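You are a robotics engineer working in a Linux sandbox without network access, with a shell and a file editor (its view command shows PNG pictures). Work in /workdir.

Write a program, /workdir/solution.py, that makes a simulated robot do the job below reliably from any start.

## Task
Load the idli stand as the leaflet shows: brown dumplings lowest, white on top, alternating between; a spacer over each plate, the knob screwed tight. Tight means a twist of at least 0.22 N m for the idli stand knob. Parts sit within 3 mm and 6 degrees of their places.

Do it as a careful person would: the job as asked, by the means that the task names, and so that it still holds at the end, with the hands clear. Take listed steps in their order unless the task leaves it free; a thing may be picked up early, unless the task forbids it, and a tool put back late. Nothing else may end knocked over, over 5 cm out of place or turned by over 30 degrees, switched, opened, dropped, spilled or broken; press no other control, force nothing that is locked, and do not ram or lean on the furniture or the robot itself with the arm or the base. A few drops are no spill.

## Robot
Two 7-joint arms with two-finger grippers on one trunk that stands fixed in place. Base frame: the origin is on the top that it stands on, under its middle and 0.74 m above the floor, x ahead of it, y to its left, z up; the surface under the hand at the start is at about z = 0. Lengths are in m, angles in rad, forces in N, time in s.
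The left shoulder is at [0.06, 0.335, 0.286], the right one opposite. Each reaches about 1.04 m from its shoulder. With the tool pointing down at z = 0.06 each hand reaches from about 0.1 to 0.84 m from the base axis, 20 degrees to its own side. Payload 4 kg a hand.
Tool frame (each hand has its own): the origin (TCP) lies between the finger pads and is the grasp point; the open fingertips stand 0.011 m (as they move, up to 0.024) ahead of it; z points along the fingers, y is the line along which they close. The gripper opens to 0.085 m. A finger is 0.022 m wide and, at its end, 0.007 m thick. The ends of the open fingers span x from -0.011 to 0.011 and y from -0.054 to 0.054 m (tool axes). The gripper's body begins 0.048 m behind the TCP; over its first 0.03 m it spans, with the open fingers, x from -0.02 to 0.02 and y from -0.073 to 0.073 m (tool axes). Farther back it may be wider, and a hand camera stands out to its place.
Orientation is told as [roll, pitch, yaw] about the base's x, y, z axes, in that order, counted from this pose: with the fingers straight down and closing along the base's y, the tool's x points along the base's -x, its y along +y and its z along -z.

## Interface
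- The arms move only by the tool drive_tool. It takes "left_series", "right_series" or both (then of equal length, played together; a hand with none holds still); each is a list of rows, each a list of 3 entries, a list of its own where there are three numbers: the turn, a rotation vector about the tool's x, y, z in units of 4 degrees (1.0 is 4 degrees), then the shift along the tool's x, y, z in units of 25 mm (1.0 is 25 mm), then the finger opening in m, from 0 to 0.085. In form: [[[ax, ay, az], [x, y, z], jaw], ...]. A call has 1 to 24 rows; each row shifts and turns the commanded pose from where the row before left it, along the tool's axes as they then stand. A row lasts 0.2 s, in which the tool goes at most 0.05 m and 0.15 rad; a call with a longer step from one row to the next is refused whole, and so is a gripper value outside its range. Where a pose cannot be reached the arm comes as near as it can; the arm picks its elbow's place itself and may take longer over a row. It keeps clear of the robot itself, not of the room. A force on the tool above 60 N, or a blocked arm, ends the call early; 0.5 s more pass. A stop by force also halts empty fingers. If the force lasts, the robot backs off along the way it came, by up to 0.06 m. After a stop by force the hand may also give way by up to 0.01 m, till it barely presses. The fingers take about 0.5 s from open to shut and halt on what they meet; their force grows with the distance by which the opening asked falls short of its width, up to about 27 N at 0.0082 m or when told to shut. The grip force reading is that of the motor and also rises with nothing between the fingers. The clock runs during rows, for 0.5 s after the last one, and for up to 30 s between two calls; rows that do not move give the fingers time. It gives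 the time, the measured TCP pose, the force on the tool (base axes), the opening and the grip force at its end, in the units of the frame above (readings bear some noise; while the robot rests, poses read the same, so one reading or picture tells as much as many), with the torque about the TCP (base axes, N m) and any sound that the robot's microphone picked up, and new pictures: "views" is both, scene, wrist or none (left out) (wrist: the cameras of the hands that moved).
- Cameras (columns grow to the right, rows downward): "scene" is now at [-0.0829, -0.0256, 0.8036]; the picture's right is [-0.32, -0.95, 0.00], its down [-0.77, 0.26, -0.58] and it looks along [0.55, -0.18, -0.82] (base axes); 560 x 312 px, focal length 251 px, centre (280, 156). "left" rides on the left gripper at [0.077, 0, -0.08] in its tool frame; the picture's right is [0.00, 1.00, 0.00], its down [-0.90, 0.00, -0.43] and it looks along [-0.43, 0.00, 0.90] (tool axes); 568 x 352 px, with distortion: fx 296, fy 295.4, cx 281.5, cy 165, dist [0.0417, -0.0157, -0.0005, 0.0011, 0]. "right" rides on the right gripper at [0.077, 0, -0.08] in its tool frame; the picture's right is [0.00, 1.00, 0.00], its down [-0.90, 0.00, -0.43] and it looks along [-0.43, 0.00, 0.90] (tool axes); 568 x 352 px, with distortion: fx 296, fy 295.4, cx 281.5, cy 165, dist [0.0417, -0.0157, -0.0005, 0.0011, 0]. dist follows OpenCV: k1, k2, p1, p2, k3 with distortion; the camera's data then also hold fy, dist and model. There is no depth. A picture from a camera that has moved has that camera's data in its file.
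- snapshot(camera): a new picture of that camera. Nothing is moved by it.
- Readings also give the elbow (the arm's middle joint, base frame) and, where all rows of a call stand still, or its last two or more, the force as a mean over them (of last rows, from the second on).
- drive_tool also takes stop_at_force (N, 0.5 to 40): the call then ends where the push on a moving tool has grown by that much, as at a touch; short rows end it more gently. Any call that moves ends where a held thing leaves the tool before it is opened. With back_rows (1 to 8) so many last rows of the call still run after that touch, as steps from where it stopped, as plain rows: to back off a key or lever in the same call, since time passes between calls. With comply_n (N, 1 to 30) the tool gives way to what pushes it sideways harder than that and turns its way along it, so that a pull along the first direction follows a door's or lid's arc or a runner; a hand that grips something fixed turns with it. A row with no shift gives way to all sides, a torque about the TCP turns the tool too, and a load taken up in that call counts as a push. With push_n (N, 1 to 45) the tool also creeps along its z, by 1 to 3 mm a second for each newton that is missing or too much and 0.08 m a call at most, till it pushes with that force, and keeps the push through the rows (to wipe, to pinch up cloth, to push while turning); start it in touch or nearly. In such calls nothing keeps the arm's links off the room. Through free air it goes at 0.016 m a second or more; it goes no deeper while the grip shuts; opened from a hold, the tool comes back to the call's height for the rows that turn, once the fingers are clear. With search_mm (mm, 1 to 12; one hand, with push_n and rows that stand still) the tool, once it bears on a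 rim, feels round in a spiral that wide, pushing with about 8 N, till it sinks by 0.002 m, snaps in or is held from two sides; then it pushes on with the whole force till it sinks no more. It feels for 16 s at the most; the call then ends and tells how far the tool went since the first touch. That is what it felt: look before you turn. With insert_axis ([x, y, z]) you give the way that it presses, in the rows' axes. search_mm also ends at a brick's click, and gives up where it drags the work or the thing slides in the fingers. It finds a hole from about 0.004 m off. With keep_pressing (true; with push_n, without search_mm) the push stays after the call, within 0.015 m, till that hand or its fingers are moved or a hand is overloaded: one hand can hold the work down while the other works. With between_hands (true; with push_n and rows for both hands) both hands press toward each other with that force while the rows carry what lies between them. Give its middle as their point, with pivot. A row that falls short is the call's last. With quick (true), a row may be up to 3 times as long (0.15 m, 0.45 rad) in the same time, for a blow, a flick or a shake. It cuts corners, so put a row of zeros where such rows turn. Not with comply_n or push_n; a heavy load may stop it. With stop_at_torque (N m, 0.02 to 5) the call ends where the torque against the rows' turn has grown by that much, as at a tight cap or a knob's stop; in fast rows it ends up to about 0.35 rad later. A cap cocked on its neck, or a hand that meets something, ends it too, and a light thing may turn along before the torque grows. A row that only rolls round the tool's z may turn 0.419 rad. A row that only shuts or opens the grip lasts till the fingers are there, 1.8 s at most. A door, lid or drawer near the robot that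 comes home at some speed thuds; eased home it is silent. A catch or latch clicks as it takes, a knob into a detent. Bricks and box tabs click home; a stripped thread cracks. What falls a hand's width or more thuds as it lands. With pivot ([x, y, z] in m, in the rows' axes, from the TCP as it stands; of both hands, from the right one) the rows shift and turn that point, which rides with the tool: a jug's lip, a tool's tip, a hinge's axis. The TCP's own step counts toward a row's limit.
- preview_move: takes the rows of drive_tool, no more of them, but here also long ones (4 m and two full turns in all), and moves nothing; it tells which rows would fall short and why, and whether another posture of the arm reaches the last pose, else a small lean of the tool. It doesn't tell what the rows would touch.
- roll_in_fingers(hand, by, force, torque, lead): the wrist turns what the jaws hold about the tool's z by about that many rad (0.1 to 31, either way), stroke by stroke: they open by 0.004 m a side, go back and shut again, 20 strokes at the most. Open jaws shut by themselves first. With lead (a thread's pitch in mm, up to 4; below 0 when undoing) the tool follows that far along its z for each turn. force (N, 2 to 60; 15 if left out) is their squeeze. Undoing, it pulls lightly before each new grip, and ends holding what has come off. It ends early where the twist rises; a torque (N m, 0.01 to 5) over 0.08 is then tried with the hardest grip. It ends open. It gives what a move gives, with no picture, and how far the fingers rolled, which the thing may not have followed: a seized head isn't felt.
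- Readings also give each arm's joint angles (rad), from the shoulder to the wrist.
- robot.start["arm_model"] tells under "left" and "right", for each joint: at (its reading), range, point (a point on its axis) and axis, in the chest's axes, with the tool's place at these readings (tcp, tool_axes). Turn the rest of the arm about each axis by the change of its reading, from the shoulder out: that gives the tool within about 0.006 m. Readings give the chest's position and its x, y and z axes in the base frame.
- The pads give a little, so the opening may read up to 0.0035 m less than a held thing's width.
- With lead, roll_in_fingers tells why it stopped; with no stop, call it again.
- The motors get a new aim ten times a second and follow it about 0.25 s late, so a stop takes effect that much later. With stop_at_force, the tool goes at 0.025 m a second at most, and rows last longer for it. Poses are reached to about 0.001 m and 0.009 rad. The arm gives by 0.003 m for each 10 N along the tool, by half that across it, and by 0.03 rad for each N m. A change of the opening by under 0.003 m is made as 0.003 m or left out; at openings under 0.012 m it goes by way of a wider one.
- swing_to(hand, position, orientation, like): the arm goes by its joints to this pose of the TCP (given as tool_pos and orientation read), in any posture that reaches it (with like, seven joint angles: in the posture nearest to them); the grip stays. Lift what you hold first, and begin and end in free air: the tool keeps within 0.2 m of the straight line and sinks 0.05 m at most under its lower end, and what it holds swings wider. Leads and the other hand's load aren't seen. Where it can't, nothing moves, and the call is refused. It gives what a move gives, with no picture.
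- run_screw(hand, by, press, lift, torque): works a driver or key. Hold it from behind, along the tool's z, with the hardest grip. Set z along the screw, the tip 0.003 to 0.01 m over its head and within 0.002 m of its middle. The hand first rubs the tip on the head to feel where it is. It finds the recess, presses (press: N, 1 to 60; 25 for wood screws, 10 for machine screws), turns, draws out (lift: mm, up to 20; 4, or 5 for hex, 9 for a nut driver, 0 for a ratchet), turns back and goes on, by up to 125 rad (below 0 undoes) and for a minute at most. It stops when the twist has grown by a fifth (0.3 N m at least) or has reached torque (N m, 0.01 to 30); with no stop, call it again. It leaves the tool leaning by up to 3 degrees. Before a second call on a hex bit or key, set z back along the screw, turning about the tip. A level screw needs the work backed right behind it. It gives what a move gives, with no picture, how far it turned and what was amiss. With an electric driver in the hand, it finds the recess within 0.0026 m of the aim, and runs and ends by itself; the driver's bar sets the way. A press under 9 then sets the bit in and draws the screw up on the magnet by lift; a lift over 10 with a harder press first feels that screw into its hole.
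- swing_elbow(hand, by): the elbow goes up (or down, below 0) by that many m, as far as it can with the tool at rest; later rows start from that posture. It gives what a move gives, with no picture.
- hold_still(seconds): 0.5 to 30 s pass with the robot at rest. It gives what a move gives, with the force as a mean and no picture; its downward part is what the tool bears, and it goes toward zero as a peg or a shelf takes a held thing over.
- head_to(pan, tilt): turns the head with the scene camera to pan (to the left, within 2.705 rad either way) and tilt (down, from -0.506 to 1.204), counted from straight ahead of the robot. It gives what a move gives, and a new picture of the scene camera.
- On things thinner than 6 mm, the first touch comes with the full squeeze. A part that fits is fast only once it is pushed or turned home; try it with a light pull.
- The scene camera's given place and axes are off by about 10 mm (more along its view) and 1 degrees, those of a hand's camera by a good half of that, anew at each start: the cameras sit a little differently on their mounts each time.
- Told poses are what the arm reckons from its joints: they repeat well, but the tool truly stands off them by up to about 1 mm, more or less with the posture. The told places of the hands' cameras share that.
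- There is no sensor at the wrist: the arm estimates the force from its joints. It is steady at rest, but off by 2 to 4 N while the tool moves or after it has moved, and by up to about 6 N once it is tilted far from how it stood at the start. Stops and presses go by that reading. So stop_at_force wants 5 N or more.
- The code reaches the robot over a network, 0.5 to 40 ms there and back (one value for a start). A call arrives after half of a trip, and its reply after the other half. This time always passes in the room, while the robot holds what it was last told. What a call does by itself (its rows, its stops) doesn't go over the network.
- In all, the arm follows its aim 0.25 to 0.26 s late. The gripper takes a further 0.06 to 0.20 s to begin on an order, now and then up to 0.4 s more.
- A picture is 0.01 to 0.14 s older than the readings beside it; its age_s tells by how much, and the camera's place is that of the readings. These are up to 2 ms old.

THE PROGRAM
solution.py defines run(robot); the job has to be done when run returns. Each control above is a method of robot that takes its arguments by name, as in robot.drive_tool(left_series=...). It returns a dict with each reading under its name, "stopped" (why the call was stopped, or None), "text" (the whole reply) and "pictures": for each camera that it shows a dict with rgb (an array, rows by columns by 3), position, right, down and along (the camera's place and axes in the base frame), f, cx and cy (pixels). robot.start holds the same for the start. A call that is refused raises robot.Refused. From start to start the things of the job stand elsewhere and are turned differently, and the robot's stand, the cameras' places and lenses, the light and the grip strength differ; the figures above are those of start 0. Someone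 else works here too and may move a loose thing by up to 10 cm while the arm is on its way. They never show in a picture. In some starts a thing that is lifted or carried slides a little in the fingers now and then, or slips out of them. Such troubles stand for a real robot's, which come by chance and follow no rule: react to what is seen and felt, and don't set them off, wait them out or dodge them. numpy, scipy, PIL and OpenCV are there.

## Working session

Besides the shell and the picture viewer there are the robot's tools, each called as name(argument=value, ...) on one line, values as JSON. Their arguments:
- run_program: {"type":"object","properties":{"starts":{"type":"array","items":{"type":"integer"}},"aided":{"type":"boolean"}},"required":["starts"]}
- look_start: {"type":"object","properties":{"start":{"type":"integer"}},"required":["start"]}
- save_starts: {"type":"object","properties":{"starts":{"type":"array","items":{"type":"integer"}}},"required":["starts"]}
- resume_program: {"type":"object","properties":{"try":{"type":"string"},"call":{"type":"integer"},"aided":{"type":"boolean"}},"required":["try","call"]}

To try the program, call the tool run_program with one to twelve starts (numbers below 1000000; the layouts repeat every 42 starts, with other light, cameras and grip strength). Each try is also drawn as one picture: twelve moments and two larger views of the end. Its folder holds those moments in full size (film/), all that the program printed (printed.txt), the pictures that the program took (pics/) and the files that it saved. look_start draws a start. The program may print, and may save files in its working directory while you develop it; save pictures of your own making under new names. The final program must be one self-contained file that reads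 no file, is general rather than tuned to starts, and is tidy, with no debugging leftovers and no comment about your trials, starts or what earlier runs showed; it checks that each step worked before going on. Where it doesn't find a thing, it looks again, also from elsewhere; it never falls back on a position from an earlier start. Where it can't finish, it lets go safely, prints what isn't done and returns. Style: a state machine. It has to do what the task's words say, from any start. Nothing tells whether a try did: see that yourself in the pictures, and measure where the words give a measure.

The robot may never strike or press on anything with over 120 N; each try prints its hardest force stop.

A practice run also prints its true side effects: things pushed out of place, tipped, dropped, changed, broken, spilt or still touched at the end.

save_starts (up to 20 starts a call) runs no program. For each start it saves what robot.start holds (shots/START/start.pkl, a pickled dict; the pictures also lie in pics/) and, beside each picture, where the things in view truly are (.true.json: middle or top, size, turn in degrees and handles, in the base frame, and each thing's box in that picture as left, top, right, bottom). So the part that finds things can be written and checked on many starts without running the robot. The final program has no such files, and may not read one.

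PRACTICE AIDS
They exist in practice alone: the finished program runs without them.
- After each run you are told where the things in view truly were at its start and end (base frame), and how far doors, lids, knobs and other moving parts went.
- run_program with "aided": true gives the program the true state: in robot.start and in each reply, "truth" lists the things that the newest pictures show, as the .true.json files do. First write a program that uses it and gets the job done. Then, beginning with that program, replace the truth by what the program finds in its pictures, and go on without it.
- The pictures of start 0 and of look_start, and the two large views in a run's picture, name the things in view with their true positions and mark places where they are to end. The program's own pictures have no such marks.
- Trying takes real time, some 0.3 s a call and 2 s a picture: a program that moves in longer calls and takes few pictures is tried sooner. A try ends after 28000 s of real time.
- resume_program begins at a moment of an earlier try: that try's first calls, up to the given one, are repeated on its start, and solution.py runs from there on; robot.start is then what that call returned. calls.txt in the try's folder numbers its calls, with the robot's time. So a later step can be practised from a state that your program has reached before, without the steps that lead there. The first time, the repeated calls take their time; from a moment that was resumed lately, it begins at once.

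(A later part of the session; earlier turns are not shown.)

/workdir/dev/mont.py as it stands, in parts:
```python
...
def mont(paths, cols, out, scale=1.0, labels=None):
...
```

```bash
cd /workdir; cat src/f_things.py src/f_when_seen.py
```

```text
# ---------------------------------------------------------------- the parts

PLATE_FACE, HUB_TOP, HUB_RADIUS, BORE_RADIUS = 0.012, 0.026, 0.011, 0.0045
WELL_CIRCLE, WELL_FLOOR = 0.046, 0.002
COLLAR_TOP, ROD_TOP, ROD_RADIUS, TIER = 0.022, 0.163, 0.004, 0.044
ROD_SHOULDER = 0.152        # above it the rod is a thinner thread
STEAM_HOLES = np.vstack([ring(0.052, PLATE_FACE, 4), ring(0.064, PLATE_FACE, 4, 6 * DEG),
                         ring(0.064, PLATE_FACE, 4, -6 * DEG)])


@dataclass(frozen=True)
class Kind:
    """A kind of part: its shape and how it is held."""
    name: str
    profile: tuple          # (radius, height) points of its outline, from the base up
    rough: float            # how far the true outline strays from that
    width: float            # between the fingers when held
    clear: float            # the opening with which the fingers go round it
    bite: float             # how far above its base the fingers end
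    leans: tuple            # leans of the tool in degrees, the best first
    rests: tuple = ()       # tilts in degrees at which it lies when it has toppled

    @property
    def radius(self):
        return max(r for r, _ in self.profile)

    @property
    def waist(self):
        """The height at which it is widest."""
        return float(np.mean([z for r, z in self.profile if r == self.radius]))

    @property
    def height(self):
        return self.profile[-1][1]


DUMPLING = dict(profile=((0.011, 0), (0.0160, 0.005), (0.0178, 0.012), (0.0158, 0.019), (0.009, 0.027), (0.001, 0.033)),
                rough=0.0007, width=0.035, clear=0.048, bite=0.0075, leans=(0, 10, -10, 20, -20, 30, -30, 40, 50),
                rests=(73, 92, 135))
PLATE = Kind("plate", ((0.066, 0), (0.082, PLATE_FACE - 0.001), (0.082, PLATE_FACE), (HUB_RADIUS, HUB_TOP)),
             0.0001, 0.022, 0.044, 0.0147, (40, 47, 34, 54, 61, 68))
SPACER = Kind("spacer", ((0.011, 0), (0.011, 0.018)),
              0.0001, 0.022, 0.042, 0.003, (40, 47, 34, 54, 61, 20, 0, -20, 68), (90,))
KNOB = Kind("knob", ((0.0105, 0), (0.018, 0.014), (0.018, 0.025), (0.016, 0.027)),
            0.0005, 0.0355, 0.054, 0.008, (0, 20, -20, 40, -35, 55, 66), (62, 90, 180))
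BROWN = Kind("brown dumpling", **DUMPLING)
WHITE = Kind("white dumpling", **DUMPLING)
STAND = Kind("stand", ((0.062, 0), (0.062, 0.003), (HUB_RADIUS, COLLAR_TOP)), 0.0001, 0.008, 0.040, 0.130, (47, 54, 61))
DUMPLINGS = (BROWN, WHITE)


@dataclass(eq=False)
class Thing:
    """One part: the middle of its base and its own axes. A plate's x axis points to steam holes."""
    kind: Kind
    at: np.ndarray
    axes: np.ndarray = field(default_factory=lambda: np.eye(3))
    doubt: bool = False     # whether it has fallen, and has not been looked at closely since
    credit: int = 1         # how many pictures may fail to show it before it counts as gone

    @property
    def yaw(self):
        return bearing((0, 0), self.axes[:, 0])

    @property
    def tilt(self):
        return float(np.arccos(np.clip(self.axes[2, 2], -1, 1)))

    @property
    def middle(self):
        return self.place(self.kind.waist * UP)

    @property
    def bottom(self):
        """The height of its lowest point."""
        sine = np.sin(self.tilt)
        return self.at[2] + min(z * self.axes[2, 2] - radius * sine for radius, z in self.kind.profile)

    @property
    def upset(self):
        """Whether it has toppled, or may have."""
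        return self.doubt or self.tilt > 30 * DEG

    def place(self, points):
        """Points of the part's own frame, in the frame that the part is given in."""
        return self.at + points @ self.axes.T

    def moved(self, motion):
        """The part after a shift (first three numbers) and a turn about its middle (last three)."""
        spin = rotation(motion[3:])
        return Thing(self.kind, self.middle + motion[:3] + spin @ (self.at - self.middle), spin @ self.axes)

    def seen_from(self, position, axes):
        return Thing(self.kind, (self.at - position) @ axes, axes.T @ self.axes)

    def carried_to(self, position, axes):
        return Thing(self.kind, position + axes @ self.at, axes @ self.axes)

    def skin(self, count=72):
        """Points on its surface, in its own frame."""
        return np.vstack([ring(radius, z, count) for radius, z in self.kind.profile])

    def posts(self):
        """Upright cylinders (x, y, radius, top) that hold it."""
        x, y, z = self.at
        if self.kind is PLATE:
            return [(x, y, PLATE.radius, z + PLATE_FACE), (x, y, HUB_RADIUS, z + HUB_TOP)]
        if self.kind is STAND:
            return [(x, y, STAND.radius, 0.008), (x, y, 0.035, 0.016), (x, y, HUB_RADIUS, COLLAR_TOP),
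                    (x, y, ROD_RADIUS, ROD_TOP)]
        points = self.place(self.skin(12))
        return [(*self.middle[:2], np.hypot(*(points - self.middle)[:, :2].T).max(), points[:, 2].max())]

    def balls(self):
        """Balls that hold it, for when it is carried."""
        if self.kind is PLATE:
            rim = np.vstack([ring(0.071, 0.008, 16), ring(0.035, 0.008, 6)])
            return np.c_[self.place(rim), np.full(len(rim), 0.012)]
        if self.kind is STAND:
            return np.c_[self.place(ring(0.052, 0.010, 12)), np.full(12, 0.010)]
        return np.array([[*self.middle, self.kind.radius + 0.002]])


def well_of(plate, index):
    return plate.place(ring(WELL_CIRCLE, WELL_FLOOR, 4, 45 * DEG)[index])


def resting(kind, middle, floor, tilt=0.0, heading=0.0):
    """A part that lies on a floor, tilted toward a heading."""
    part = Thing(kind, np.zeros(3), turn(2, heading) @ turn(1, tilt))
    part.at = at_height(middle - part.middle, floor - part.bottom)
    return part


def finger_drop(kind, lean):
    """How far below the TCP the fingers' lowest corner is while they hold this kind of part."""
    return fingertip(kind.width) * np.cos(lean) + 0.011 * np.abs(np.sin(lean))


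def grip_offset(kind, heading, lean):
    """From the middle of a part's base to the TCP, with the pads' lowest corner on the part's axis."""
    axes = tool_axes(heading, lean)
    corner = -0.011 * np.clip(lean / (35 * DEG), -1, 1)
    offset = -axes[..., 0] * corner - axes[..., 2] * fingertip(kind.width)
    offset[..., 2] = kind.bite + finger_drop(kind, lean)
    return offset

# ---------------------------------------------------------------- finding parts in pictures

def freedom(shifts=(), spins=(), axes=np.eye(3)):
    """The ways a part may differ from a guess: likely shifts along and turns about the given axes."""
    rows = [np.r_[size * axis, 0, 0, 0] for size, axis in zip(shifts, axes.T) if size]
    return np.array(rows + [np.r_[0, 0, 0, size * axis] for size, axis in zip(spins, axes.T) if size])


STANDING = freedom((0.02, 0.02), (0, 0, 0.2))
STACKED = freedom((0.02, 0.02, 0.002), (0.02, 0.02, 0.2))


@dataclass
class Sighting:
    """A part as fitted to one picture."""
    thing: Thing
    shown: float            # the share of its outline that the picture shows
    support: float          # the share of that which lies on an edge
    holes: dict             # of a plate: the pixels of the steam holes that were found
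    inside: dict            # its colour
    outside: dict           # the colour round it
    leeway: float           # by how much its height may be off

    def contrast(self, name):
        return self.inside[name] - self.outside[name]


def outline(view, thing, count=48):
    """Points of a part (in its own frame) on its outline in a picture, and the outward normals there."""
    points, normals = thing.skin(), ring(1, 0, count)[:, :2]
    return points[(view.project(thing.place(points)) @ normals.T).argmax(0)], normals


def nearest_edges(view, pixels, normals, reach, shade=None):
    """The likeliest colour edge along each normal: how far out it lies, and how strong it is.

    With `shade`, an image of the view, the edges are those at which it falls off outward.
    """
    steps = np.arange(-np.ceil(reach) - 1, np.ceil(reach) + 1.1, 0.5)
    lines = pixels[:, None] + normals[:, None] * steps[:, None]
    aside = normals[:, None, ::-1] * (1, -1)
    values = sum(view.sample(view.colour if shade is None else shade, lines + side * aside) for side in (-1, 0, 1)) / 3
    slope = -np.gradient(values, 0.5, axis=1)
    if shade is None:
        slope = np.linalg.norm(slope, axis=-1) / (values[..., 0].mean(1)[:, None] + 15)
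    before, here, after = slope[:, :-2], slope[:, 1:-1], slope[:, 2:]
    peaks = np.where((here >= before) & (here > after) & view.shows(lines)[:, 1:-1], here, 0)
    best = np.arange(len(pixels)), (peaks * np.exp(-(steps[1:-1] / reach) ** 2)).argmax(1)
    bend = np.minimum(before[best] + after[best] - 2 * here[best], -1e-6)
    return steps[1:-1][best[1]] + np.clip(0.25 * (before[best] - after[best]) / bend, -0.3, 0.3), peaks[best]


def steam_holes(view, plate, slack, scales=(1.0,)):
    """Looks for the pattern of holes on a plate's face; returns the plate that fits and the holes' pixels."""
    step = 0.0005
    face = level_grid((0, 0), step * np.ceil((0.072 * max(scales) + slack) / step), step, PLATE_FACE)
    pixels = view.project(plate.place(face))
    picture = view.sample(view.colour, pixels)
    blur = [cv2.GaussianBlur(picture, (0, 0), size / step) for size in (0.0009, 0.0022)]
    spot = (blur[0] - blur[1]) / (blur[1][..., :1] + 15)
    strength = np.hypot(np.minimum(spot[..., 0], 0), np.linalg.norm(spot[..., 1:], axis=-1))
    strength *= ndimage.minimum_filter(view.shows(pixels), 11)
    peaks = (strength == ndimage.maximum_filter(strength, 7)) & (strength > 0.018)
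    if peaks.sum() < 3:
        return plate, {}
    distance, nearest = ndimage.distance_transform_edt(~peaks, step, return_indices=True)
    matches = np.minimum(strength[tuple(nearest)], 0.08) * np.exp(-(distance / 0.0014) ** 2)
    shifts = level_grid((0, 0), slack, 0.001).reshape(-1, 3)
    turns = np.arange(-45, 45) * DEG
    patterns = np.multiply.outer(scales, STEAM_HOLES @ np.swapaxes(turn(2, turns), 1, 2))

    def cells(points):
        return np.round(points[..., 1::-1] / step).astype(int) @ (len(face), 1)

    places = cells(patterns)[:, :, None] + cells(shifts)[:, None] + matches.size // 2
    best = np.unravel_index(matches.ravel()[places].sum(-1).argmax(), places.shape[:3])
    found = {}
    for index in np.flatnonzero(distance.ravel()[places[best]] < 0.0016):
        row, column = nearest.reshape(2, -1)[:, places[best][index]]
        patch = np.s_[max(row - 4, 0):row + 5, max(column - 4, 0):column + 5]
        weights = np.maximum(strength[patch] - 0.5 * strength[row, column], 0)[..., None]
        found[index] = (pixels[patch] * weights).sum((0, 1)) / weights.sum()
    middle = view.origin + (plate.place(shifts[best[2]] + PLATE_FACE * UP) - view.origin) / scales[best[0]]
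    return Thing(PLATE, middle - PLATE_FACE * plate.axes[:, 2], plate.axes @ turn(2, turns[best[1]])), found


def fit(view, guess, ways=STANDING, reach=0.004):
    """Moves a guess, in the given ways, until it lies on the part's edges and holes in a picture."""
    scale = view.scale_at(guess.middle)
    noise = np.hypot(0.5, guess.kind.rough * scale)
    shade = None
    if guess.kind in DUMPLINGS and ways is STANDING and guess.bottom > COLLAR_TOP:   # not the well's rim
        shade = view.light if guess.kind is WHITE else view.redness + 0.02 * view.colour[..., 1]
    if guess.kind in (PLATE, STAND) and not view.trusted:       # the camera may be off along its view
        ways, reach = np.vstack([ways, np.r_[0.012 * view.axes[:, 2], 0, 0, 0]]), max(reach, 0.008)
    amounts, thing, holes = np.zeros(len(ways) + 1), guess, {}
    rounds = [max(reach * scale, 3), max(reach * scale / 2, 3 * noise), 3 * noise]
    for number, span in enumerate(rounds):
        if guess.kind is PLATE and number:
            turned, holes = steam_holes(view, thing, 0.003 if number == 1 else 0.001)
            guess, thing = (Thing(PLATE, part.at, part.axes @ thing.axes.T @ turned.axes) for part in (guess, thing))
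        points, normals = outline(view, thing)
        pixels = view.project(thing.place(points))
        shown = view.shows(pixels - 2 * normals) & view.shows(pixels + 2 * normals)
        if shown.sum() < 8:
            return None
        offsets, strength = nearest_edges(view, pixels, normals, span, shade)
        edges = (pixels * normals).sum(1) + offsets
        weights = shown * np.minimum(strength / 0.06, 1) / noise * (0.4 if len(holes) > 4 else 1)
        marks, targets = STEAM_HOLES[list(holes)], np.reshape(list(holes.values()), (-1, 2))

        def misses(amounts):
            part = guess.moved(amounts[:-1] @ ways)
            seen = view.project(part.place(np.vstack([points, marks])))
            off_edge = (seen[:len(points)] * normals).sum(1) + amounts[-1] * noise / 2 - edges
            return np.r_[weights * off_edge, (seen[len(points):] - targets).ravel() / 0.4, amounts]

        amounts = least_squares(misses, amounts, loss="cauchy", f_scale=span / noise / 2, xtol=1e-3, ftol=1e-3).x
        thing = guess.moved(amounts[:-1] @ ways)
        left = np.abs(misses(amounts)[:len(points)]) / np.maximum(weights, 1e-6)
        support = ((left < max(span / 1.5, 2 * noise)) & (strength > 0.025))[shown].mean()
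        if support < 0.4:
            return None
    middle = view.project(thing.middle)
    inner = np.vstack([middle + share * (pixels[shown] - middle) for share in (0.55, 0.75)])
    outer = (pixels + normals * (2.5 + 0.0015 * scale))[shown]
    inside, outside = ({name: float(np.median(view.sample(getattr(view, name), band)))
                        for name in ("light", "warmth", "redness", "yellowness")} for band in (inner, outer))
    return Sighting(thing, shown.mean(), support, holes, inside, outside, 0.005 if view.trusted else 0.025)


def prominence(view, kind):
    """A picture in which this kind of part is bright against the table and the tray."""
    if kind is SPACER:
        return view.yellowness * (view.redness > -0.05)
    if kind is KNOB:
        return -0.5 * view.light - view.warmth
    if kind is WHITE:
        return view.light - 0.5 * view.warmth
    if kind is BROWN:
        return 2 * (np.minimum(view.redness, 0.15) - view.yellowness)
    return 0.3 * view.light - view.warmth


def disc_contrast(values, counts, step, radius, least=(0.4, 0.4)):
    """On a grid, by how much a disc's values pass those round it; nan where too few cells count."""
    radii = np.linalg.norm(level_grid((0, 0), step * np.ceil((1.2 * radius + 0.0075) / step), step), axis=-1)
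    counts, means = counts.astype(np.float32), []
    for area, enough in zip((radii < radius, (radii > radius + step) & (radii < radii[0].min() + step / 2)), least):
        total, share = (cv2.filter2D(image, -1, area / area.sum(), borderType=cv2.BORDER_CONSTANT)
                        for image in (values * counts, counts))
        means.append(total / np.where(share > enough, share, np.nan))
    return means[0] - means[1]


def roundness(colours, step, radius):
    """On a grid, how well the edges round each cell run along a circle."""
    colours = cv2.GaussianBlur(colours, (0, 0), 0.8)
    down, right = np.gradient(colours, axis=(0, 1)) / (colours[..., :1] + 15)
    edges = ((right + 1j * down) ** 2).sum(-1) / ((right ** 2 + down ** 2).sum(-1) + 0.0004)
    offsets = level_grid((0, 0), step * np.ceil(1.5 * radius / step), step) @ (1, 1j, 0)
    band = np.exp(-((np.abs(offsets) - radius) / 0.002) ** 2)
    circle = band / band.sum() * np.exp(2j * np.angle(offsets))
    return sum(cv2.filter2D(part(edges).astype(np.float32), -1, part(circle)) for part in (np.real, np.imag))


def blobs(view, kind, z):
    """Pixels where a picture has a blob like this kind of part standing at height z, the likeliest first."""
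    def canvas(step, spread):
        half = min(spread * (view.origin[2] - z), 0.5)
        return view.project(level_grid(view.onto([view.centre], z)[0], half, step, z + kind.waist))

    def peaks(pixels, step, score, least):
        score = np.nan_to_num(score)
        best = (score == ndimage.maximum_filter(score, int(2 * kind.radius / step))) & (score > least)
        return [pixel for pixel in pixels[best][np.argsort(-score[best])] if coloured_like(view, kind, pixel, z)]

    step = 0.004 if kind.radius > 0.05 else 0.0025
    pixels = canvas(step, 1.4)
    contrast = disc_contrast(view.sample(prominence(view, kind), pixels), view.shows(pixels), step, kind.radius)
    found = peaks(pixels, step, contrast, 0.12)[:9]
    if kind is BROWN:       # on the table's wood it shows more by its round outline than by its colour
        step = 0.0015
        pixels = canvas(step, 1.0)
        redness, yellowness = (view.sample(image, pixels) for image in (view.redness, view.yellowness))
        brown = ndimage.binary_erosion(view.shows(pixels) & (ndimage.uniform_filter(redness) > 0.16) & (yellowness < 0.3))
        score = roundness(view.sample(view.colour, pixels), step, kind.radius) + 6 * np.minimum(
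            disc_contrast(-yellowness, brown, step, kind.radius - 0.0015, (0.75, 0.3)), 0.08)
        found = peaks(pixels, step, score, 0.5)[:3] + found
    return found


def has_colours(kind, redness, yellowness):
    if kind is SPACER:
        return redness > 0 and yellowness > 0.4
    if kind is BROWN:
        return redness > 0.16 and yellowness < 0.2
    return -0.15 < redness < 0.18 and abs(yellowness) < 0.35


def coloured_like(view, kind, pixel, z):
    """Whether the patch round a pixel has the colours of this kind of part."""
    patch = pixel + ring(0.55 * kind.radius * view.focal[0] / (view.origin[2] - z), 0, 12)[:, :2]
    return has_colours(kind, *(np.median(view.sample(image, patch)) for image in (view.redness, view.yellowness)))


def recognised(sighting):
    """Whether a fit has the outline and the colours of its kind, and stands out as that kind does."""
    if sighting is None:
        return False
    kind = sighting.thing.kind
    if kind is PLATE and len(sighting.holes) >= 6 and sighting.support > 0.5:
        return True
    lighter, warmer = sighting.contrast("light"), sighting.contrast("warmth")
    stands_out = {WHITE: lighter > 0.3, KNOB: lighter < 0.05 and lighter + warmer < -0.35,
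                  PLATE: warmer < -0.12, STAND: warmer < -0.12}.get(kind, True)
    return (sighting.shown > 0.45 and sighting.support > 0.8 and stands_out
            and has_colours(kind, sighting.inside["redness"], sighting.inside["yellowness"]))


def confirmed(sighting):
    """Whether a fit bears out a part that is known to be about there; glare may wash out its colours."""
    return recognised(sighting) or sighting is not None and sighting.shown > 0.45 and sighting.support > 0.85 and (
        abs(sighting.contrast("light")) + abs(sighting.contrast("warmth")) > 0.12)


def in_fingers(sighting):
    """Whether a fit shows the part that should be between the fingers."""
    if sighting is None or sighting.thing.kind is PLATE:
        return sighting is not None and len(sighting.holes) >= 3 and sighting.support > 0.6
    return sighting.support > 0.62 and has_colours(
        sighting.thing.kind, sighting.inside["redness"], sighting.inside["yellowness"])


def in_place(sighting, goal):
    """Whether a fit shows the part at or near its goal on the stand, where steel is all round it."""
    if sighting is None or abs(sighting.thing.at[2] - goal.at[2]) > sighting.leeway:
        return False
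    if goal.kind in (PLATE, STAND):
        unmoved = gap(sighting.thing.at, goal.at) < 0.004 and sighting.shown > 0.22 and sighting.support > 0.9
        return unmoved or recognised(sighting) and (goal.kind is STAND or len(sighting.holes) >= 3)
    return (sighting.support > 0.65 and (goal.kind is not WHITE or sighting.contrast("light") > 0.15)
            and has_colours(goal.kind, sighting.inside["redness"], sighting.inside["yellowness"]))


def spot(view, kind, floor):
    """The parts of one kind in a picture; floor(point) is the height that a part there stands on."""
    found = []
    for pixel in blobs(view, kind, floor(None)):
        z = floor(view.onto([pixel], floor(None) + kind.waist)[0])
        sighting = fit(view, Thing(kind, at_height(view.onto([pixel], z + kind.waist)[0], z)), reach=0.005)
        if recognised(sighting) and all(gap(sighting.thing.at, other.thing.at) > kind.radius for other in found):
            sighting.thing.at[2] = z
            found.append(sighting)
    return found


def blobs_near(view, part, within):
    """A part moved to each of the blobs of its kind that are near it, the nearest first."""
    pixels = blobs(view, part.kind, part.bottom)
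    shifts = view.onto(pixels, part.middle[2]) - part.middle if pixels else []
    return [Thing(part.kind, part.at + shift, part.axes) for shift in sorted(shifts, key=np.linalg.norm)
            if np.linalg.norm(shift) < within]


def find_near(view, guess, ways, accept, others=()):
    """Fits a part at its expected place; failing that, where its like shows nearby, away from the others."""
    def by_holes(plate):
        plate, holes = steam_holes(view, plate, 0.016, (1.0,) if view.trusted else np.arange(0.88, 1.13, 0.02))
        return [plate] if len(holes) >= 5 else []

    first = by_holes(guess) if guess.kind is PLATE and not view.trusted else []
    sighting = fit(view, first[0], ways, 0.003) if first else fit(view, guess, ways, 0.007)
    if accept(sighting):
        return sighting
    guesses = blobs_near(view, guess, 0.15)
    if guess.kind is PLATE:
        guesses = chain(chain.from_iterable(map(by_holes, [guess] + guesses[:3])), guesses)
    for moved in guesses:
        sighting = fit(view, moved, ways, 0.005)
        if accept(sighting) and recognised(sighting) and all(gap(moved.at, other.at) > 0.03 for other in others):
            return sighting
    return None


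def evenly(corners, count):
    """Evenly spaced pixels along a closed line, and its normals there."""
    corners = np.vstack([corners, corners[:1]])
    run = np.r_[0, np.cumsum(np.linalg.norm(np.diff(corners, axis=0), axis=1))]
    pixels = np.stack([np.interp(np.linspace(0, run[-1], count, endpoint=False), run, axis) for axis in corners.T], -1)
    along = np.roll(pixels, 1, 0) - np.roll(pixels, -1, 0)
    return pixels, along[:, ::-1] * (1, -1) / np.maximum(np.linalg.norm(along, axis=1, keepdims=True), 1e-6)


def edge_match(view, part):
    """How well a picture's edges run along the outline and base of a part, and the part shifted to fit."""
    skin = view.project(part.place(part.skin(36)))
    lines = [evenly(cv2.convexHull(skin.astype(np.float32))[:, 0], 60)]
    if (view.origin - part.at) @ part.axes[:, 2] < 0:
        lines.append(evenly(skin[:36], 24))
    pixels, normals = map(np.vstack, zip(*lines))
    shifts = level_grid((0, 0), 0.005 * view.scale_at(part.middle), 1.0)[..., :2].reshape(-1, 1, 2)
    right, down = (view.sample(slope, pixels + shifts) for slope in view.slopes)
    across = np.linalg.norm(right * normals[:, :1] + down * normals[:, 1:], axis=-1)
    along = np.linalg.norm(right * normals[:, 1:] - down * normals[:, :1], axis=-1)
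    scores = ((across - along) / (across + along + 0.05) * view.shows(pixels + shifts)).mean(1)
    shifted = view.onto(view.project(part.middle) + shifts[scores.argmax()], part.middle[2])[0]
    return scores.max(), Thing(part.kind, part.at + shifted - part.middle, part.axes)


def pleats(view, dumpling):
    """How plainly the ten pleats of an upright dumpling show round its tip, from 0 to 1."""
    heights = np.arange(0.015, 0.0291, 0.002)
    radii = np.interp(heights, *np.array(dumpling.kind.profile).T[::-1])
    rings = np.array([ring(radius, z, 60) for radius, z in zip(radii, heights)])
    shifts = level_grid((0, 0), 0.002 * view.scale_at(dumpling.middle), 1.0)[..., :2].reshape(-1, 1, 1, 2)
    pixels = view.project(dumpling.place(rings)) + shifts
    light = view.sample(view.light, pixels)
    ripple = np.clip((light - ndimage.uniform_filter1d(light, 6, axis=-1, mode="wrap")) * view.shows(pixels), -0.03, 0.03)
    power = np.abs(np.fft.rfft(ripple.mean(1), axis=-1)) ** 2
    return float((power[:, 10] / (power[:, 3:20].sum(1) + 1e-9)).max())


def attitude(views, guess, poses=None):
    """How a part lies near a guess, or None if the pictures show none. The first picture tells its place.

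    `poses` are the pairs of tilt and heading to choose from; if left out, all in which it can rest.
    """
    kind = guess.kind
    poses = poses or [(0.0, 0.0)] + [(tilt * DEG, heading * DEG) for tilt in kind.rests
                                     for heading in range(0, 360 if tilt < 180 else 1, 15)]
    scores, parts = np.zeros(len(poses)), None
    for view in views:
        places = [guess] + [blob for blob in blobs_near(view, guess, 0.02)[:1] if gap(blob.at, guess.at) > 0.002]
        matches = [max((edge_match(view, resting(kind, place.middle, guess.bottom, *pose)) for place in places),
                       key=lambda match: match[0]) for pose in poses]
        scores += [score for score, _ in matches]
        if kind in DUMPLINGS and poses[0][0] == 0:
            scores[0] += 0.2 * (pleats(view, matches[0][1]) - 0.27)
        parts = parts or [part for _, part in matches]
    return parts[scores.argmax()] if scores.max() / len(views) > (0.16 if kind is BROWN else 0.25) else None


def calibrate(views, sightings):
    """A hand camera's mount, and the scatter in pixels, from its pictures of one plate at rest.

    The holes of one picture share the arm's error, so their mean counts for less than their pattern.
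    """
    ways = freedom((0.01, 0.01, 0.0005), (0, 0, 0.1))
    spread = np.array([0.01, 0.01, 0.01, 0.006, 0.006, 0.01])
    plate = sightings[0].thing

    def pixel_misses(amounts):
        part = plate.moved(amounts[6:] @ ways)
        for view, sighting in zip(views, sightings):
            view.remount(amounts[:6] * spread)
            yield view.project(part.place(STEAM_HOLES[list(sighting.holes)])) - list(sighting.holes.values())

    def misses(amounts):
        return np.concatenate([amounts] + [np.r_[off.mean(0) / 0.6, (off - off.mean(0)).ravel() / 0.2]
                                           for off in pixel_misses(amounts)])

    amounts = least_squares(misses, np.zeros(6 + len(ways)), loss="soft_l1", f_scale=2.0).x
    return amounts[:6] * spread, np.percentile(np.abs(np.vstack(list(pixel_misses(amounts)))), 80)
```

```bash
cd /workdir; cat dev/w.py; cat dev/kn2.py; cat dev/lg.py dev/sm.py dev/ed.py dev/build.py
```

```text
import pickle as _pk, time as _tm, traceback as _tb
_KINDS={'idli stand foot':STAND,'idli plate':PLATE,'brass spacer':SPACER,'ragi dumpling':BROWN,'rice dumpling':WHITE}
def _thing(t):
    k=_KINDS[t['name']]; th=Thing(k,at_height(t['centre'],0 if k is STAND else t['centre'][2]-k.height/2),turn(2,np.radians(t['yaw']))); th.raw=t; return th
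def run(robot):
    np.set_printoptions(precision=1,suppress=True,linewidth=200)
    log=open('log.txt','w',buffering=1); looks=[]; G={'truth':[],'state':'','calls':0}; t0=_tm.time()
    def L(*a): print(*a,file=log)
    def mm(v): return (np.asarray(v)*1e3).round(1)
    def err(th):
        c=[t for t in G['truth'] if t.kind is th.kind]
        if not c: return 'n/a'
        t=min(c,key=lambda t:np.linalg.norm(t.at-th.at))
        return f"{mm(th.at-t.at)}"+(f" yaw{wrap(th.yaw-t.yaw,np.pi/2)/DEG:.1f}" if th.kind is PLATE else '')+f" tilt{th.tilt/DEG:.0f}/{t.raw['tilt']}"
    class R:
        Refused=robot.Refused; start=robot.start
        def __getattr__(s,name):
            def f(**kw):
                r=getattr(robot,name)(**kw); G['calls']+=1
                if r.get('truth') is not None: G['truth']=[_thing(t) for t in r['truth'] if t['name'] in _KINDS]; G['raw']=r['truth']
                x=[l[:100] for l in r.get('text','').split('\n') if 'heard' in l or 'went since' in l]
                if name=='swing_to' and np.linalg.norm(np.array(r[kw['hand']+'_tool_pos'])-kw['position'])>0.004: L('     swing off',G['calls'],mm(np.array(r[kw['hand']+'_tool_pos'])-kw['position']),np.round(kw['like'],2).tolist(),r[kw['hand']+'_joint angles'],r['text'][:150])
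                if r.get('stopped') or x:
                    h=job.hand; L('     *',G['calls'],name,(r.get('stopped') or '')[:75],x or '',mm(r[h.side+'_tool_pos']),'F',r[h.side+'_ft_force'],'Tz',r[h.side+'_wrist_torque'][2],'w',r[h.side+'_width'],r[h.side+'_grasp_force'])
                return r
            return f
    job=Job(R()); W=job.world
    _look=Hand.look
    def look(h):
        v=_look(h); looks.append(dict(pic=v.picture,pose=h.pose,width=h.width,side=h.side,mount=h.mount,truth=G.get('raw'),state=G['state'],done=job.done,hidden=cv2.imencode('.png',v.hidden)[1],
            load=h.load and (h.load.kind.name,h.load.at.copy(),h.load.axes.copy()),things=[(t.kind.name,t.at.copy(),t.axes.copy(),t in W.stack) for t in W.things()]))
        looks[-1]['pic']=dict(v.picture,rgb=cv2.imencode('.png',v.rgb)[1]); return v
    Hand.look=look
    _cl=Job.check_load
    def cl(s,v):
        a=s.hand.held; ok=_cl(s,v); L('   load',len(looks)-1,ok,'before',err(a),'after',err(s.hand.held),'w',s.hand.width,s.hand.reading('grasp_force')); return ok
    Job.check_load=cl
    _cal=globals()['calibrate']
    def cal(v,s):
        m,sc=_cal(v,s); L('   mount',(m[:3]/DEG).round(2).tolist(),mm(m[3:]),'scatter %.2f'%sc,[len(x.holes) for x in s]); return m,sc
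    globals()['calibrate']=cal
    _th=Job.take_hold
    def th(h,k):
        if job.plan and G['state']=='pick': L('   part err',err(job.plan.part))
        _th(h,k); L('   hold',h.width,h.reading('grasp_force'))
    Job.take_hold=staticmethod(th)
    _lg=job.let_go
    def lg(o):
        if G['state']=='fill':
            T=[t for t in G['truth'] if t.kind is PLATE and abs(t.at[2]-W.top().at[2])<0.004]
            if T: G['well']=min((well_of(T[0],i) for i in range(4)),key=lambda w:gap(w,job.goal().at))
        _lg(o)
    job.let_go=lg
    _sg=job.sight_goal
    def sg(v):
        s=_sg(v)
        if s and s.thing.kind in DUMPLINGS: L('   seen off',mm(s.thing.at-job.goal().at)[:2],'%.1f'%(gap(s.thing.at,job.goal().at)*1e3),'sup %.2f shown %.2f pleats %.2f'%(s.support,s.shown,pleats(v,s.thing)))
        return s
    job.sight_goal=sg
    def wrapstate(name):
        f=getattr(job,name)
        def g():
            G['state']=name; n=len(looks); c=G['calls']
            if _tm.time()-t0>2700: raise RuntimeError('watchdog')
            try: r=f()
            except Trouble as e: L(f'{name} [{c}] looks {n}-{len(looks)-1} TROUBLE {e}',[(t.kind.name,mm(t.at).tolist(),t.raw['tilt']) for t in G['truth'] if t.raw['tilt']>2]); raise
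            p=job.plan; x=''
            if name=='choose' and p: x=f'#{job.done} {p.part.kind.name} {p.side} lean {p.pick_lean/DEG:.0f}/{p.place_lean/DEG:.0f} cost {p.cost:.1f} from {mm(p.part.at)} to {mm(p.goal.at)} -> {r.name}'
            if name in('aim','carry','locate') and W.stand: x='top err '+err(W.top())
            if name=='inspect': t=W.loose[-1]; x=f'{t.kind.name} {mm(t.middle)} '+err(Thing(t.kind,t.middle-t.kind.waist*UP,t.axes))
            if name=='thread': x='plate/spacer '+str(mm(job.hand.pose[0]))
            if name=='check' and r is State.CHOOSE and W.stack:
                t=W.stack[-1]; x='goal-truth '+err(t)+' top '+err(W.top())
                D=[d for d in G['truth'] if d.kind is t.kind and np.linalg.norm(d.at-t.at)<0.012]
                P=[q for q in G['truth'] if q.kind is PLATE and abs(q.at[2]-W.top().at[2])<0.004]
                if t.kind in DUMPLINGS and D and P: x+=f" INWELL {min(gap(D[0].at,well_of(P[0],i)) for i in range(4))*1e3:.1f}" 
            if name=='survey': x=f'table {mm(W.table.centre)} {W.table.heading/DEG:.0f} leaflet {mm(W.leaflet.centre)} tray {mm(W.tray.centre)} {W.tray.heading/DEG:.0f}'
            if name=='search': x=f'lacking {[W.lacking(k) for k in SUPPLY]}'
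            if x or name not in('pick','set_down','fill'): L(f'{name} [{c}] looks {n}-{len(looks)-1} t{job.rig.state["t"]:.0f} r{_tm.time()-t0:.0f}',x)
            return r
        setattr(job,name,g)
    for st in State:
        if st is not State.END: wrapstate(st.name.lower())
    try: job.run()
    except Exception: print(_tb.format_exc()[-900:]); L(_tb.format_exc())
    finally: _pk.dump(looks,open('looks.pkl','wb'))
    print('tilted',[(t.kind.name,mm(t.at).tolist(),t.raw['tilt']) for t in G['truth'] if t.raw['tilt']>2])
    print('done',job.done,'troubles',job.troubles,'real',round(_tm.time()-t0))
def run(robot):
    np.set_printoptions(precision=1,suppress=True,linewidth=200)
    mm=lambda v:(np.asarray(v)*1e3).round(1)
    rig=Rig(robot); h=rig.hands['right']; h.opening=0.0
    def rep(tag):
        r=robot.snapshot(camera='left'); T=[(t['name'][-4:],mm(t['centre']).tolist(),t['yaw'],t['tilt']) for t in r['truth'] if 'stand' in t['name']]
        print(tag,mm(h.pose[0]),'j7 %.2f'%h.joints[6],'F',h.reading('ft_force'),'T',h.reading('wrist_torque').round(2).tolist(),T,[l[:80] for l in rig.state['text'].split('\n') if 'heard' in l],flush=True)
    print(robot.start['text'][:300])
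    rig.call('swing_to',hand='left',position=[0.36,0.5,0.3],orientation=angles_from_axes(tool_axes(-90*DEG,85*DEG)).tolist())
    l=rig.hands['left']; l.aim=l.pose; l.move(np.array([0.353,0.35,0.10]),tool_axes(-90*DEG,90*DEG))
    rep('rolled')
    h.move(h.pose[0]); rep('eased')
    row=0.0025*UP@h.pose[1]
    h.play([(np.zeros(3),row)]*2+[STILL]); rep('pulled')
    h.play([(np.zeros(3),-row)]*2); rep('down')
    for i in range(5): h.roll(-1.1); rep('back')
    h.rise(0.04,stop_at_force=8); rep('up')
import sys,glob,re
# lg.py RUNDIRPREFIX [before] [from] [to]
f=glob.glob(f'/workdir/runs/{sys.argv[1]}/log.txt')[0]; n=int(sys.argv[2]) if len(sys.argv)>2 else 2
lo=int(sys.argv[3]) if len(sys.argv)>3 else 0; hi=int(sys.argv[4]) if len(sys.argv)>4 else 10**9
L=[l.rstrip() for l in open(f) if not l.startswith('recover')]
keep=set(); call=0; calls=[]
for i,l in enumerate(L):
    m=re.search(r'^\w+ \[(\d+)\]|\* (\d+)',l)
    if m: call=int(m.group(1) or m.group(2))
    calls.append(call)
    if 'TROUBLE' in l or n>50: keep|=set(range(max(i-n,0) if n<50 else i,i+1))
last=-1
for i in sorted(keep):
    if not lo<=calls[i]<=hi: continue
    l=L[i].replace('drive_tool stopped in ','').replace('the force on the tool changed by as much as','force').replace('the held thing left the tool; the commanded','LEFT').replace(' hand)',')').replace(' dumpling','').replace('tilt0/0','')
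    l=re.sub(r' +',' ',re.sub(r' t\d+ r\d+','',l)).replace('looks ','L')
    if i!=last+1: print('..')
    print(l[:170]); last=i
import sys,glob,re
for f in sorted(glob.glob(f'/workdir/runs/{sys.argv[1]}*/log.txt')):
    s=open(f).read(); W=[float(x) for x in re.findall(r'INWELL (\S+)',s)]
    t=[float(x) for x in re.findall(r'goal-truth .*? tilt\d+/(\S+)',s)]
    n={k:len(re.findall(rf'^{k} ',s,re.M)) for k in('search','inspect','calibrate','locate','put_back')}
    print(f.split('/')[3],'inwell',len(W),'max',max(W,default=0),'mean %.1f'%(sum(W)/max(len(W),1)),'tilt',max(t,default=0),{k:v for k,v in n.items() if v},'dabs',len(re.findall(r'force on the tool changed',s)),'scatter',re.findall(r'scatter (\S+)',s))
def sub(path, old, new):
    path='/workdir/src/'+path if '/' not in path else path
    s=open(path).read(); assert s.count(old)==1,(path,old,s.count(old)); open(path,'w').write(s.replace(old,new))
def between(path, first, last, new):
    path='/workdir/src/'+path if '/' not in path else path
    s=open(path).read(); assert s.count(first)==1,(first,s.count(first)); a=s.index(first); b=s.index(last,a) if last else len(s)
    open(path,'w').write(s[:a]+new+s[b:])
A,B,D,E,T,F,G,W,K,J='a_head.py b_arm.py d_view.py e_room.py f_things.py f_when_seen.py g_plan.py h_world.py k_rig.py m_job.py'.split()
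import glob,sys
core=''.join(open(f).read() for f in sorted(glob.glob('/workdir/src/*.py'))).rstrip()+'\n'
open('/workdir/dev/core.py','w').write(core)
extra=''.join('\n\n'+open('/workdir/dev/'+f).read() for f in sys.argv[1:] if f!='final')
if len(sys.argv)>1: open('/workdir/solution.py','w').write(core+extra)
```

```bash
cd /workdir; ls runs/049_start14 runs/049_start14/pics; cat runs/049_start14/printed.txt; dev/py dev/lg.py 047_start14 99 630 720 2>/dev/null || (cd dev; ./py lg.py 047_start14 99 630 720)
```

```text
runs/049_start14:
calls.txt
film
film.png
pics
printed.txt
solution.py

runs/049_start14/pics:
706_left.json
706_left.png
708_left.json
708_left.png
710_left.json
710_left.png
712_left.json
712_left.png
714_left.json
714_left.png
716_left.json
716_left.png
718_left.json
718_left.png
720_left.json
720_left.png
722_left.json
722_left.png
724_left.json
724_left.png
t: 1103.5
left_tool_pos: [0.1512, 0.5615, 0.3991]
left_orientation: [0.0, -0.011, -1.944]
left_ft_force: [-1.5, 0.5, 0.0]
left_wrist_torque: [0.1, -0.24, 0.21]
left_width: 0.0851
left_grasp_force: 0.0
left_joint angles: [-1.107, -0.152, 0.077, 1.7, 0.01, 1.602, -0.016]
left_elbow: [0.027, 0.2761, 0.
rolled [351.8 234.4 193.7] j7 -2.48 F [-0.7  0.4  5.4] T [0.06, 0.1, -0.02] [('foot', [353.0, 234.0, 81.0], -100.0, 0), ('knob', [353.0, 232.0, 178.0], -97.0, 0)] []
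eased [351.8 234.4 193.7] j7 -2.48 F [-0.7  0.2  5.6] T [0.06, 0.11, -0.02] [('foot', [353.0, 234.0, 81.0], -100.0, 0), ('knob', [353.0, 232.0, 178.0], -97.0, 0)] []
pulled [351.7 233.9 194.3] j7 -2.48 F [-0.6  0.2  0.5] T [0.03, 0.14, -0.02] [('foot', [353.0, 234.0, 81.0], -100.0, 0)] []
down [351.9 233.9 193.8] j7 -2.48 F [-1.4 -2.   6.4] T [0.03, 0.12, -0.01] [('foot', [353.0, 234.0, 81.0], -100.0, 0)] []
back [352.5 233.6 191.8] j7 -1.72 F [-0.9 -3.6  5.3] T [0.4, 0.23, -0.34] [('foot', [356.0, 232.0, 81.0], -51.0, 0), ('knob', [356.0, 232.0, 176.0], -39.0, 0)] []
back [352.  233.5 190.9] j7 -0.72 F [ 0.2 -0.8  3.2] T [0.13, 0.32, -0.33] [('foot', [355.0, 235.0, 81.0], 6.0, 0), ('knob', [355.0, 235.0, 176.0], 18.0, 0)] []
back [352.2 233.1 190.5] j7 0.32 F [-0.2  0.5  2.8] T [0.07, 0.07, -0.5] [('foot', [353.0, 235.0, 81.0], 66.0, 0), ('knob', [353.0, 235.0, 176.0], 78.0, 0)] []
back [352.3 233.5 190.1] j7 1.38 F [-2.1 -2.1  3.9] T [0.28, -0.01, -0.49] [('foot', [351.0, 233.0, 81.0], 127.0, 0), ('knob', [351.0, 233.0, 176.0], 139.0, 0)] []
back [352.1 233.5 189.8] j7 2.45 F [ 0.5 -0.7  2.1] T [0.23, 0.26, -0.42] [('foot', [352.0, 231.0, 81.0], -172.0, 0), ('knob', [352.0, 231.0, 176.0], -160.0, 0)] []
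up [351.9 233.  189.8] j7 2.45 F [-0.6 -2.4 -0.4] T [0.37, 0.19, -0.09] [('foot', [352.0, 230.0, 81.0], -172.0, 0), ('knob', [352.0, 230.0, 176.0], -160.0, 0)] []
..
choose [633] L105-104 #18 knob right lean 0/0 cost 0.9 from [149.9 127.5 0. ] to [350.8 233. 154. ] -> PICK
 part err n/a
 hold 0.0356 41.7
 load 106 True before n/a after n/a w 0.0356 41.9
carry [640] L106-106 top err [-2.3 0.7 -0. ] yaw0.2 
 * 645 row 5 (right): force [351.9 233.7 193.5] F [-0.9, -1.8, 0.8] Tz -0.03 w 0.0356 41.7
screw [643] L107-106 TROUBLE the knob did not catch the thread []
 load 107 True before n/a after n/a w 0.0356 41.8
 load 108 True before n/a after n/a w 0.0361 41.8
carry [653] L108-108 top err [-1.7 0.1 -0. ] yaw-0.2 
 * 662 row 5 (right): force [349.3 231.9 193.3] F [0.8, -1.0, 0.8] Tz -0.12 w 0.0361 41.9
screw [657] L109-108 TROUBLE the knob did not catch the thread []
 load 109 True before n/a after n/a w 0.0356 41.9
 load 110 True before n/a after n/a w 0.0353 41.7
carry [670] L110-110 top err [-1.9 0.4 -0. ] yaw-0.2 
 * 676 row 4 (right): force [350.1 232.4 191.2] F [-1.0, -1.5, 1.6] Tz 0.07 w 0.0353 42.0
screw [674] L111-110 TROUBLE the knob did not catch the thread []
 load 111 True before n/a after n/a w 0.0353 41.6
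put_back [684] L112-111
 * 687 row 6 (right): force [152.6 129. 28.8] F [-0.5, -1.7, 0.6] Tz 0.11 w 0.0353 41.6
choose [691] L113-112 #18 knob right lean 0/0 cost 0.9 from [151. 126.4 0. ] to [151. 126.4 0. ] -> INSPECT
inspect [691] L113-115 knob [151.7 129.7 19.5] n/a
choose [699] L116-115 #18 knob right lean 0/0 cost 0.8 from [151.7 129.7 0. ] to [348.1 231.4 154. ] -> PICK
 part err n/a
 hold 0.0353 41.8
 load 117 True before n/a after n/a w 0.0353 41.7
carry [706] L117-117 top err [-1.2 0.9 -0. ] yaw0.5 
 * 711 row 5 (right): force [349.3 233.1 191.9] F [0.0, 0.1, 2.5] Tz -0.08 w 0.0353 41.5
screw [709] L118-117
 hold 0.0356 42.1
 hold 0.0356 40.6
 hold 0.0356 41.9
 hold 0.0356 41.7
 hold 0.0356 41.8
 hold 0.0356 40.6
 hold 0.0361 40.9
..
tighten [716] L118-117
```

```bash
cd /workdir; cat dev/py; cat dev/mont.py | head -30; sed -n 636,690p runs/047_start14/calls.txt | cut -c1-220
```

```text
#!/bin/bash
cd /workdir/dev; OMP_NUM_THREADS=1 OPENBLAS_NUM_THREADS=1 PYTHONPATH=/workdir/dev:$PYTHONPATH exec python3 "$@"
import sys, cv2, numpy as np
def mont(paths, cols, out, scale=1.0, labels=None):
    ims=[]
    for i,p in enumerate(paths):
        im=cv2.imread(p) if isinstance(p,str) else p
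        if scale!=1: im=cv2.resize(im,None,fx=scale,fy=scale,interpolation=cv2.INTER_CUBIC)
        im=im.copy()
        cv2.putText(im,str(labels[i] if labels else i),(4,16),cv2.FONT_HERSHEY_SIMPLEX,0.55,(0,255,255),2)
        ims.append(im)
    h=max(i.shape[0] for i in ims); w=max(i.shape[1] for i in ims)
    rows=(len(ims)+cols-1)//cols
    M=np.zeros((rows*h,cols*w,3),np.uint8)
    for k,im in enumerate(ims):
        M[k//cols*h:k//cols*h+im.shape[0],k%cols*w:k%cols*w+im.shape[1]]=im
    cv2.imwrite(out,M)
if __name__=='__main__':
    out,cols,scale=sys.argv[1],int(sys.argv[2]),float(sys.argv[3])
    ps=sys.argv[4:]
    mont(ps,cols,out,scale,[p.split('/')[1][:14]+' '+p.split('/')[-1][:-4] for p in ps])
636 1075.8 s drive_tool
637 1077.0 s drive_tool
638 1078.7 s drive_tool
639 1080.0 s drive_tool
640 1081.8 s drive_tool
641 1085.1 s swing_to
642 1089.5 s drive_tool
643 1089.5 s snapshot
644 1091.1 s drive_tool
645 1092.7 s drive_tool
646 1094.0 s drive_tool
647 1103.5 s drive_tool
648 1104.3 s drive_tool
649 1105.4 s drive_tool
650 1106.3 s drive_tool
651 1112.2 s drive_tool
652 1114.4 s drive_tool
653 1114.4 s snapshot
654 1120.3 s swing_to
655 1126.2 s swing_to
656 1130.7 s drive_tool
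657 1130.7 s snapshot
658 1132.0 s drive_tool
659 1132.8 s drive_tool
660 1133.5 s drive_tool
661 1134.2 s drive_tool
662 1135.7 s drive_tool
663 1137.0 s drive_tool
664 1146.5 s drive_tool
665 1147.2 s drive_tool
666 1148.4 s drive_tool
667 1149.3 s drive_tool
668 1154.9 s drive_tool
669 1157.1 s drive_tool
670 1157.1 s snapshot
671 1163.0 s swing_to
672 1168.9 s swing_to
673 1173.5 s drive_tool
674 1173.5 s snapshot
675 1175.0 s drive_tool
676 1176.3 s drive_tool
677 1177.6 s drive_tool
678 1187.1 s drive_tool
679 1187.8 s drive_tool
680 1188.9 s drive_tool
681 1189.9 s drive_tool
682 1195.5 s drive_tool
683 1197.7 s drive_tool
684 1197.7 s snapshot
685 1201.1 s swing_to
686 1202.3 s drive_tool
687 1204.5 s drive_tool
688 1205.8 s drive_tool
689 1207.3 s drive_tool
690 1208.6 s drive_tool
```

```bash
cd /workdir/dev; cat > /tmp/m.py <<'E'
import cv2,glob,numpy as np
from mont import mont
fs=sorted(glob.glob('/workdir/runs/049_start14/pics/*.png'))
ims=[cv2.imread(f)[40:300,170:400] for f in fs]
mont(ims,5,'/workdir/dev/m1.png',1.4,[f[-12:-9] for f in fs])
E
./py /tmp/m.py
```

```text
(no output)
```

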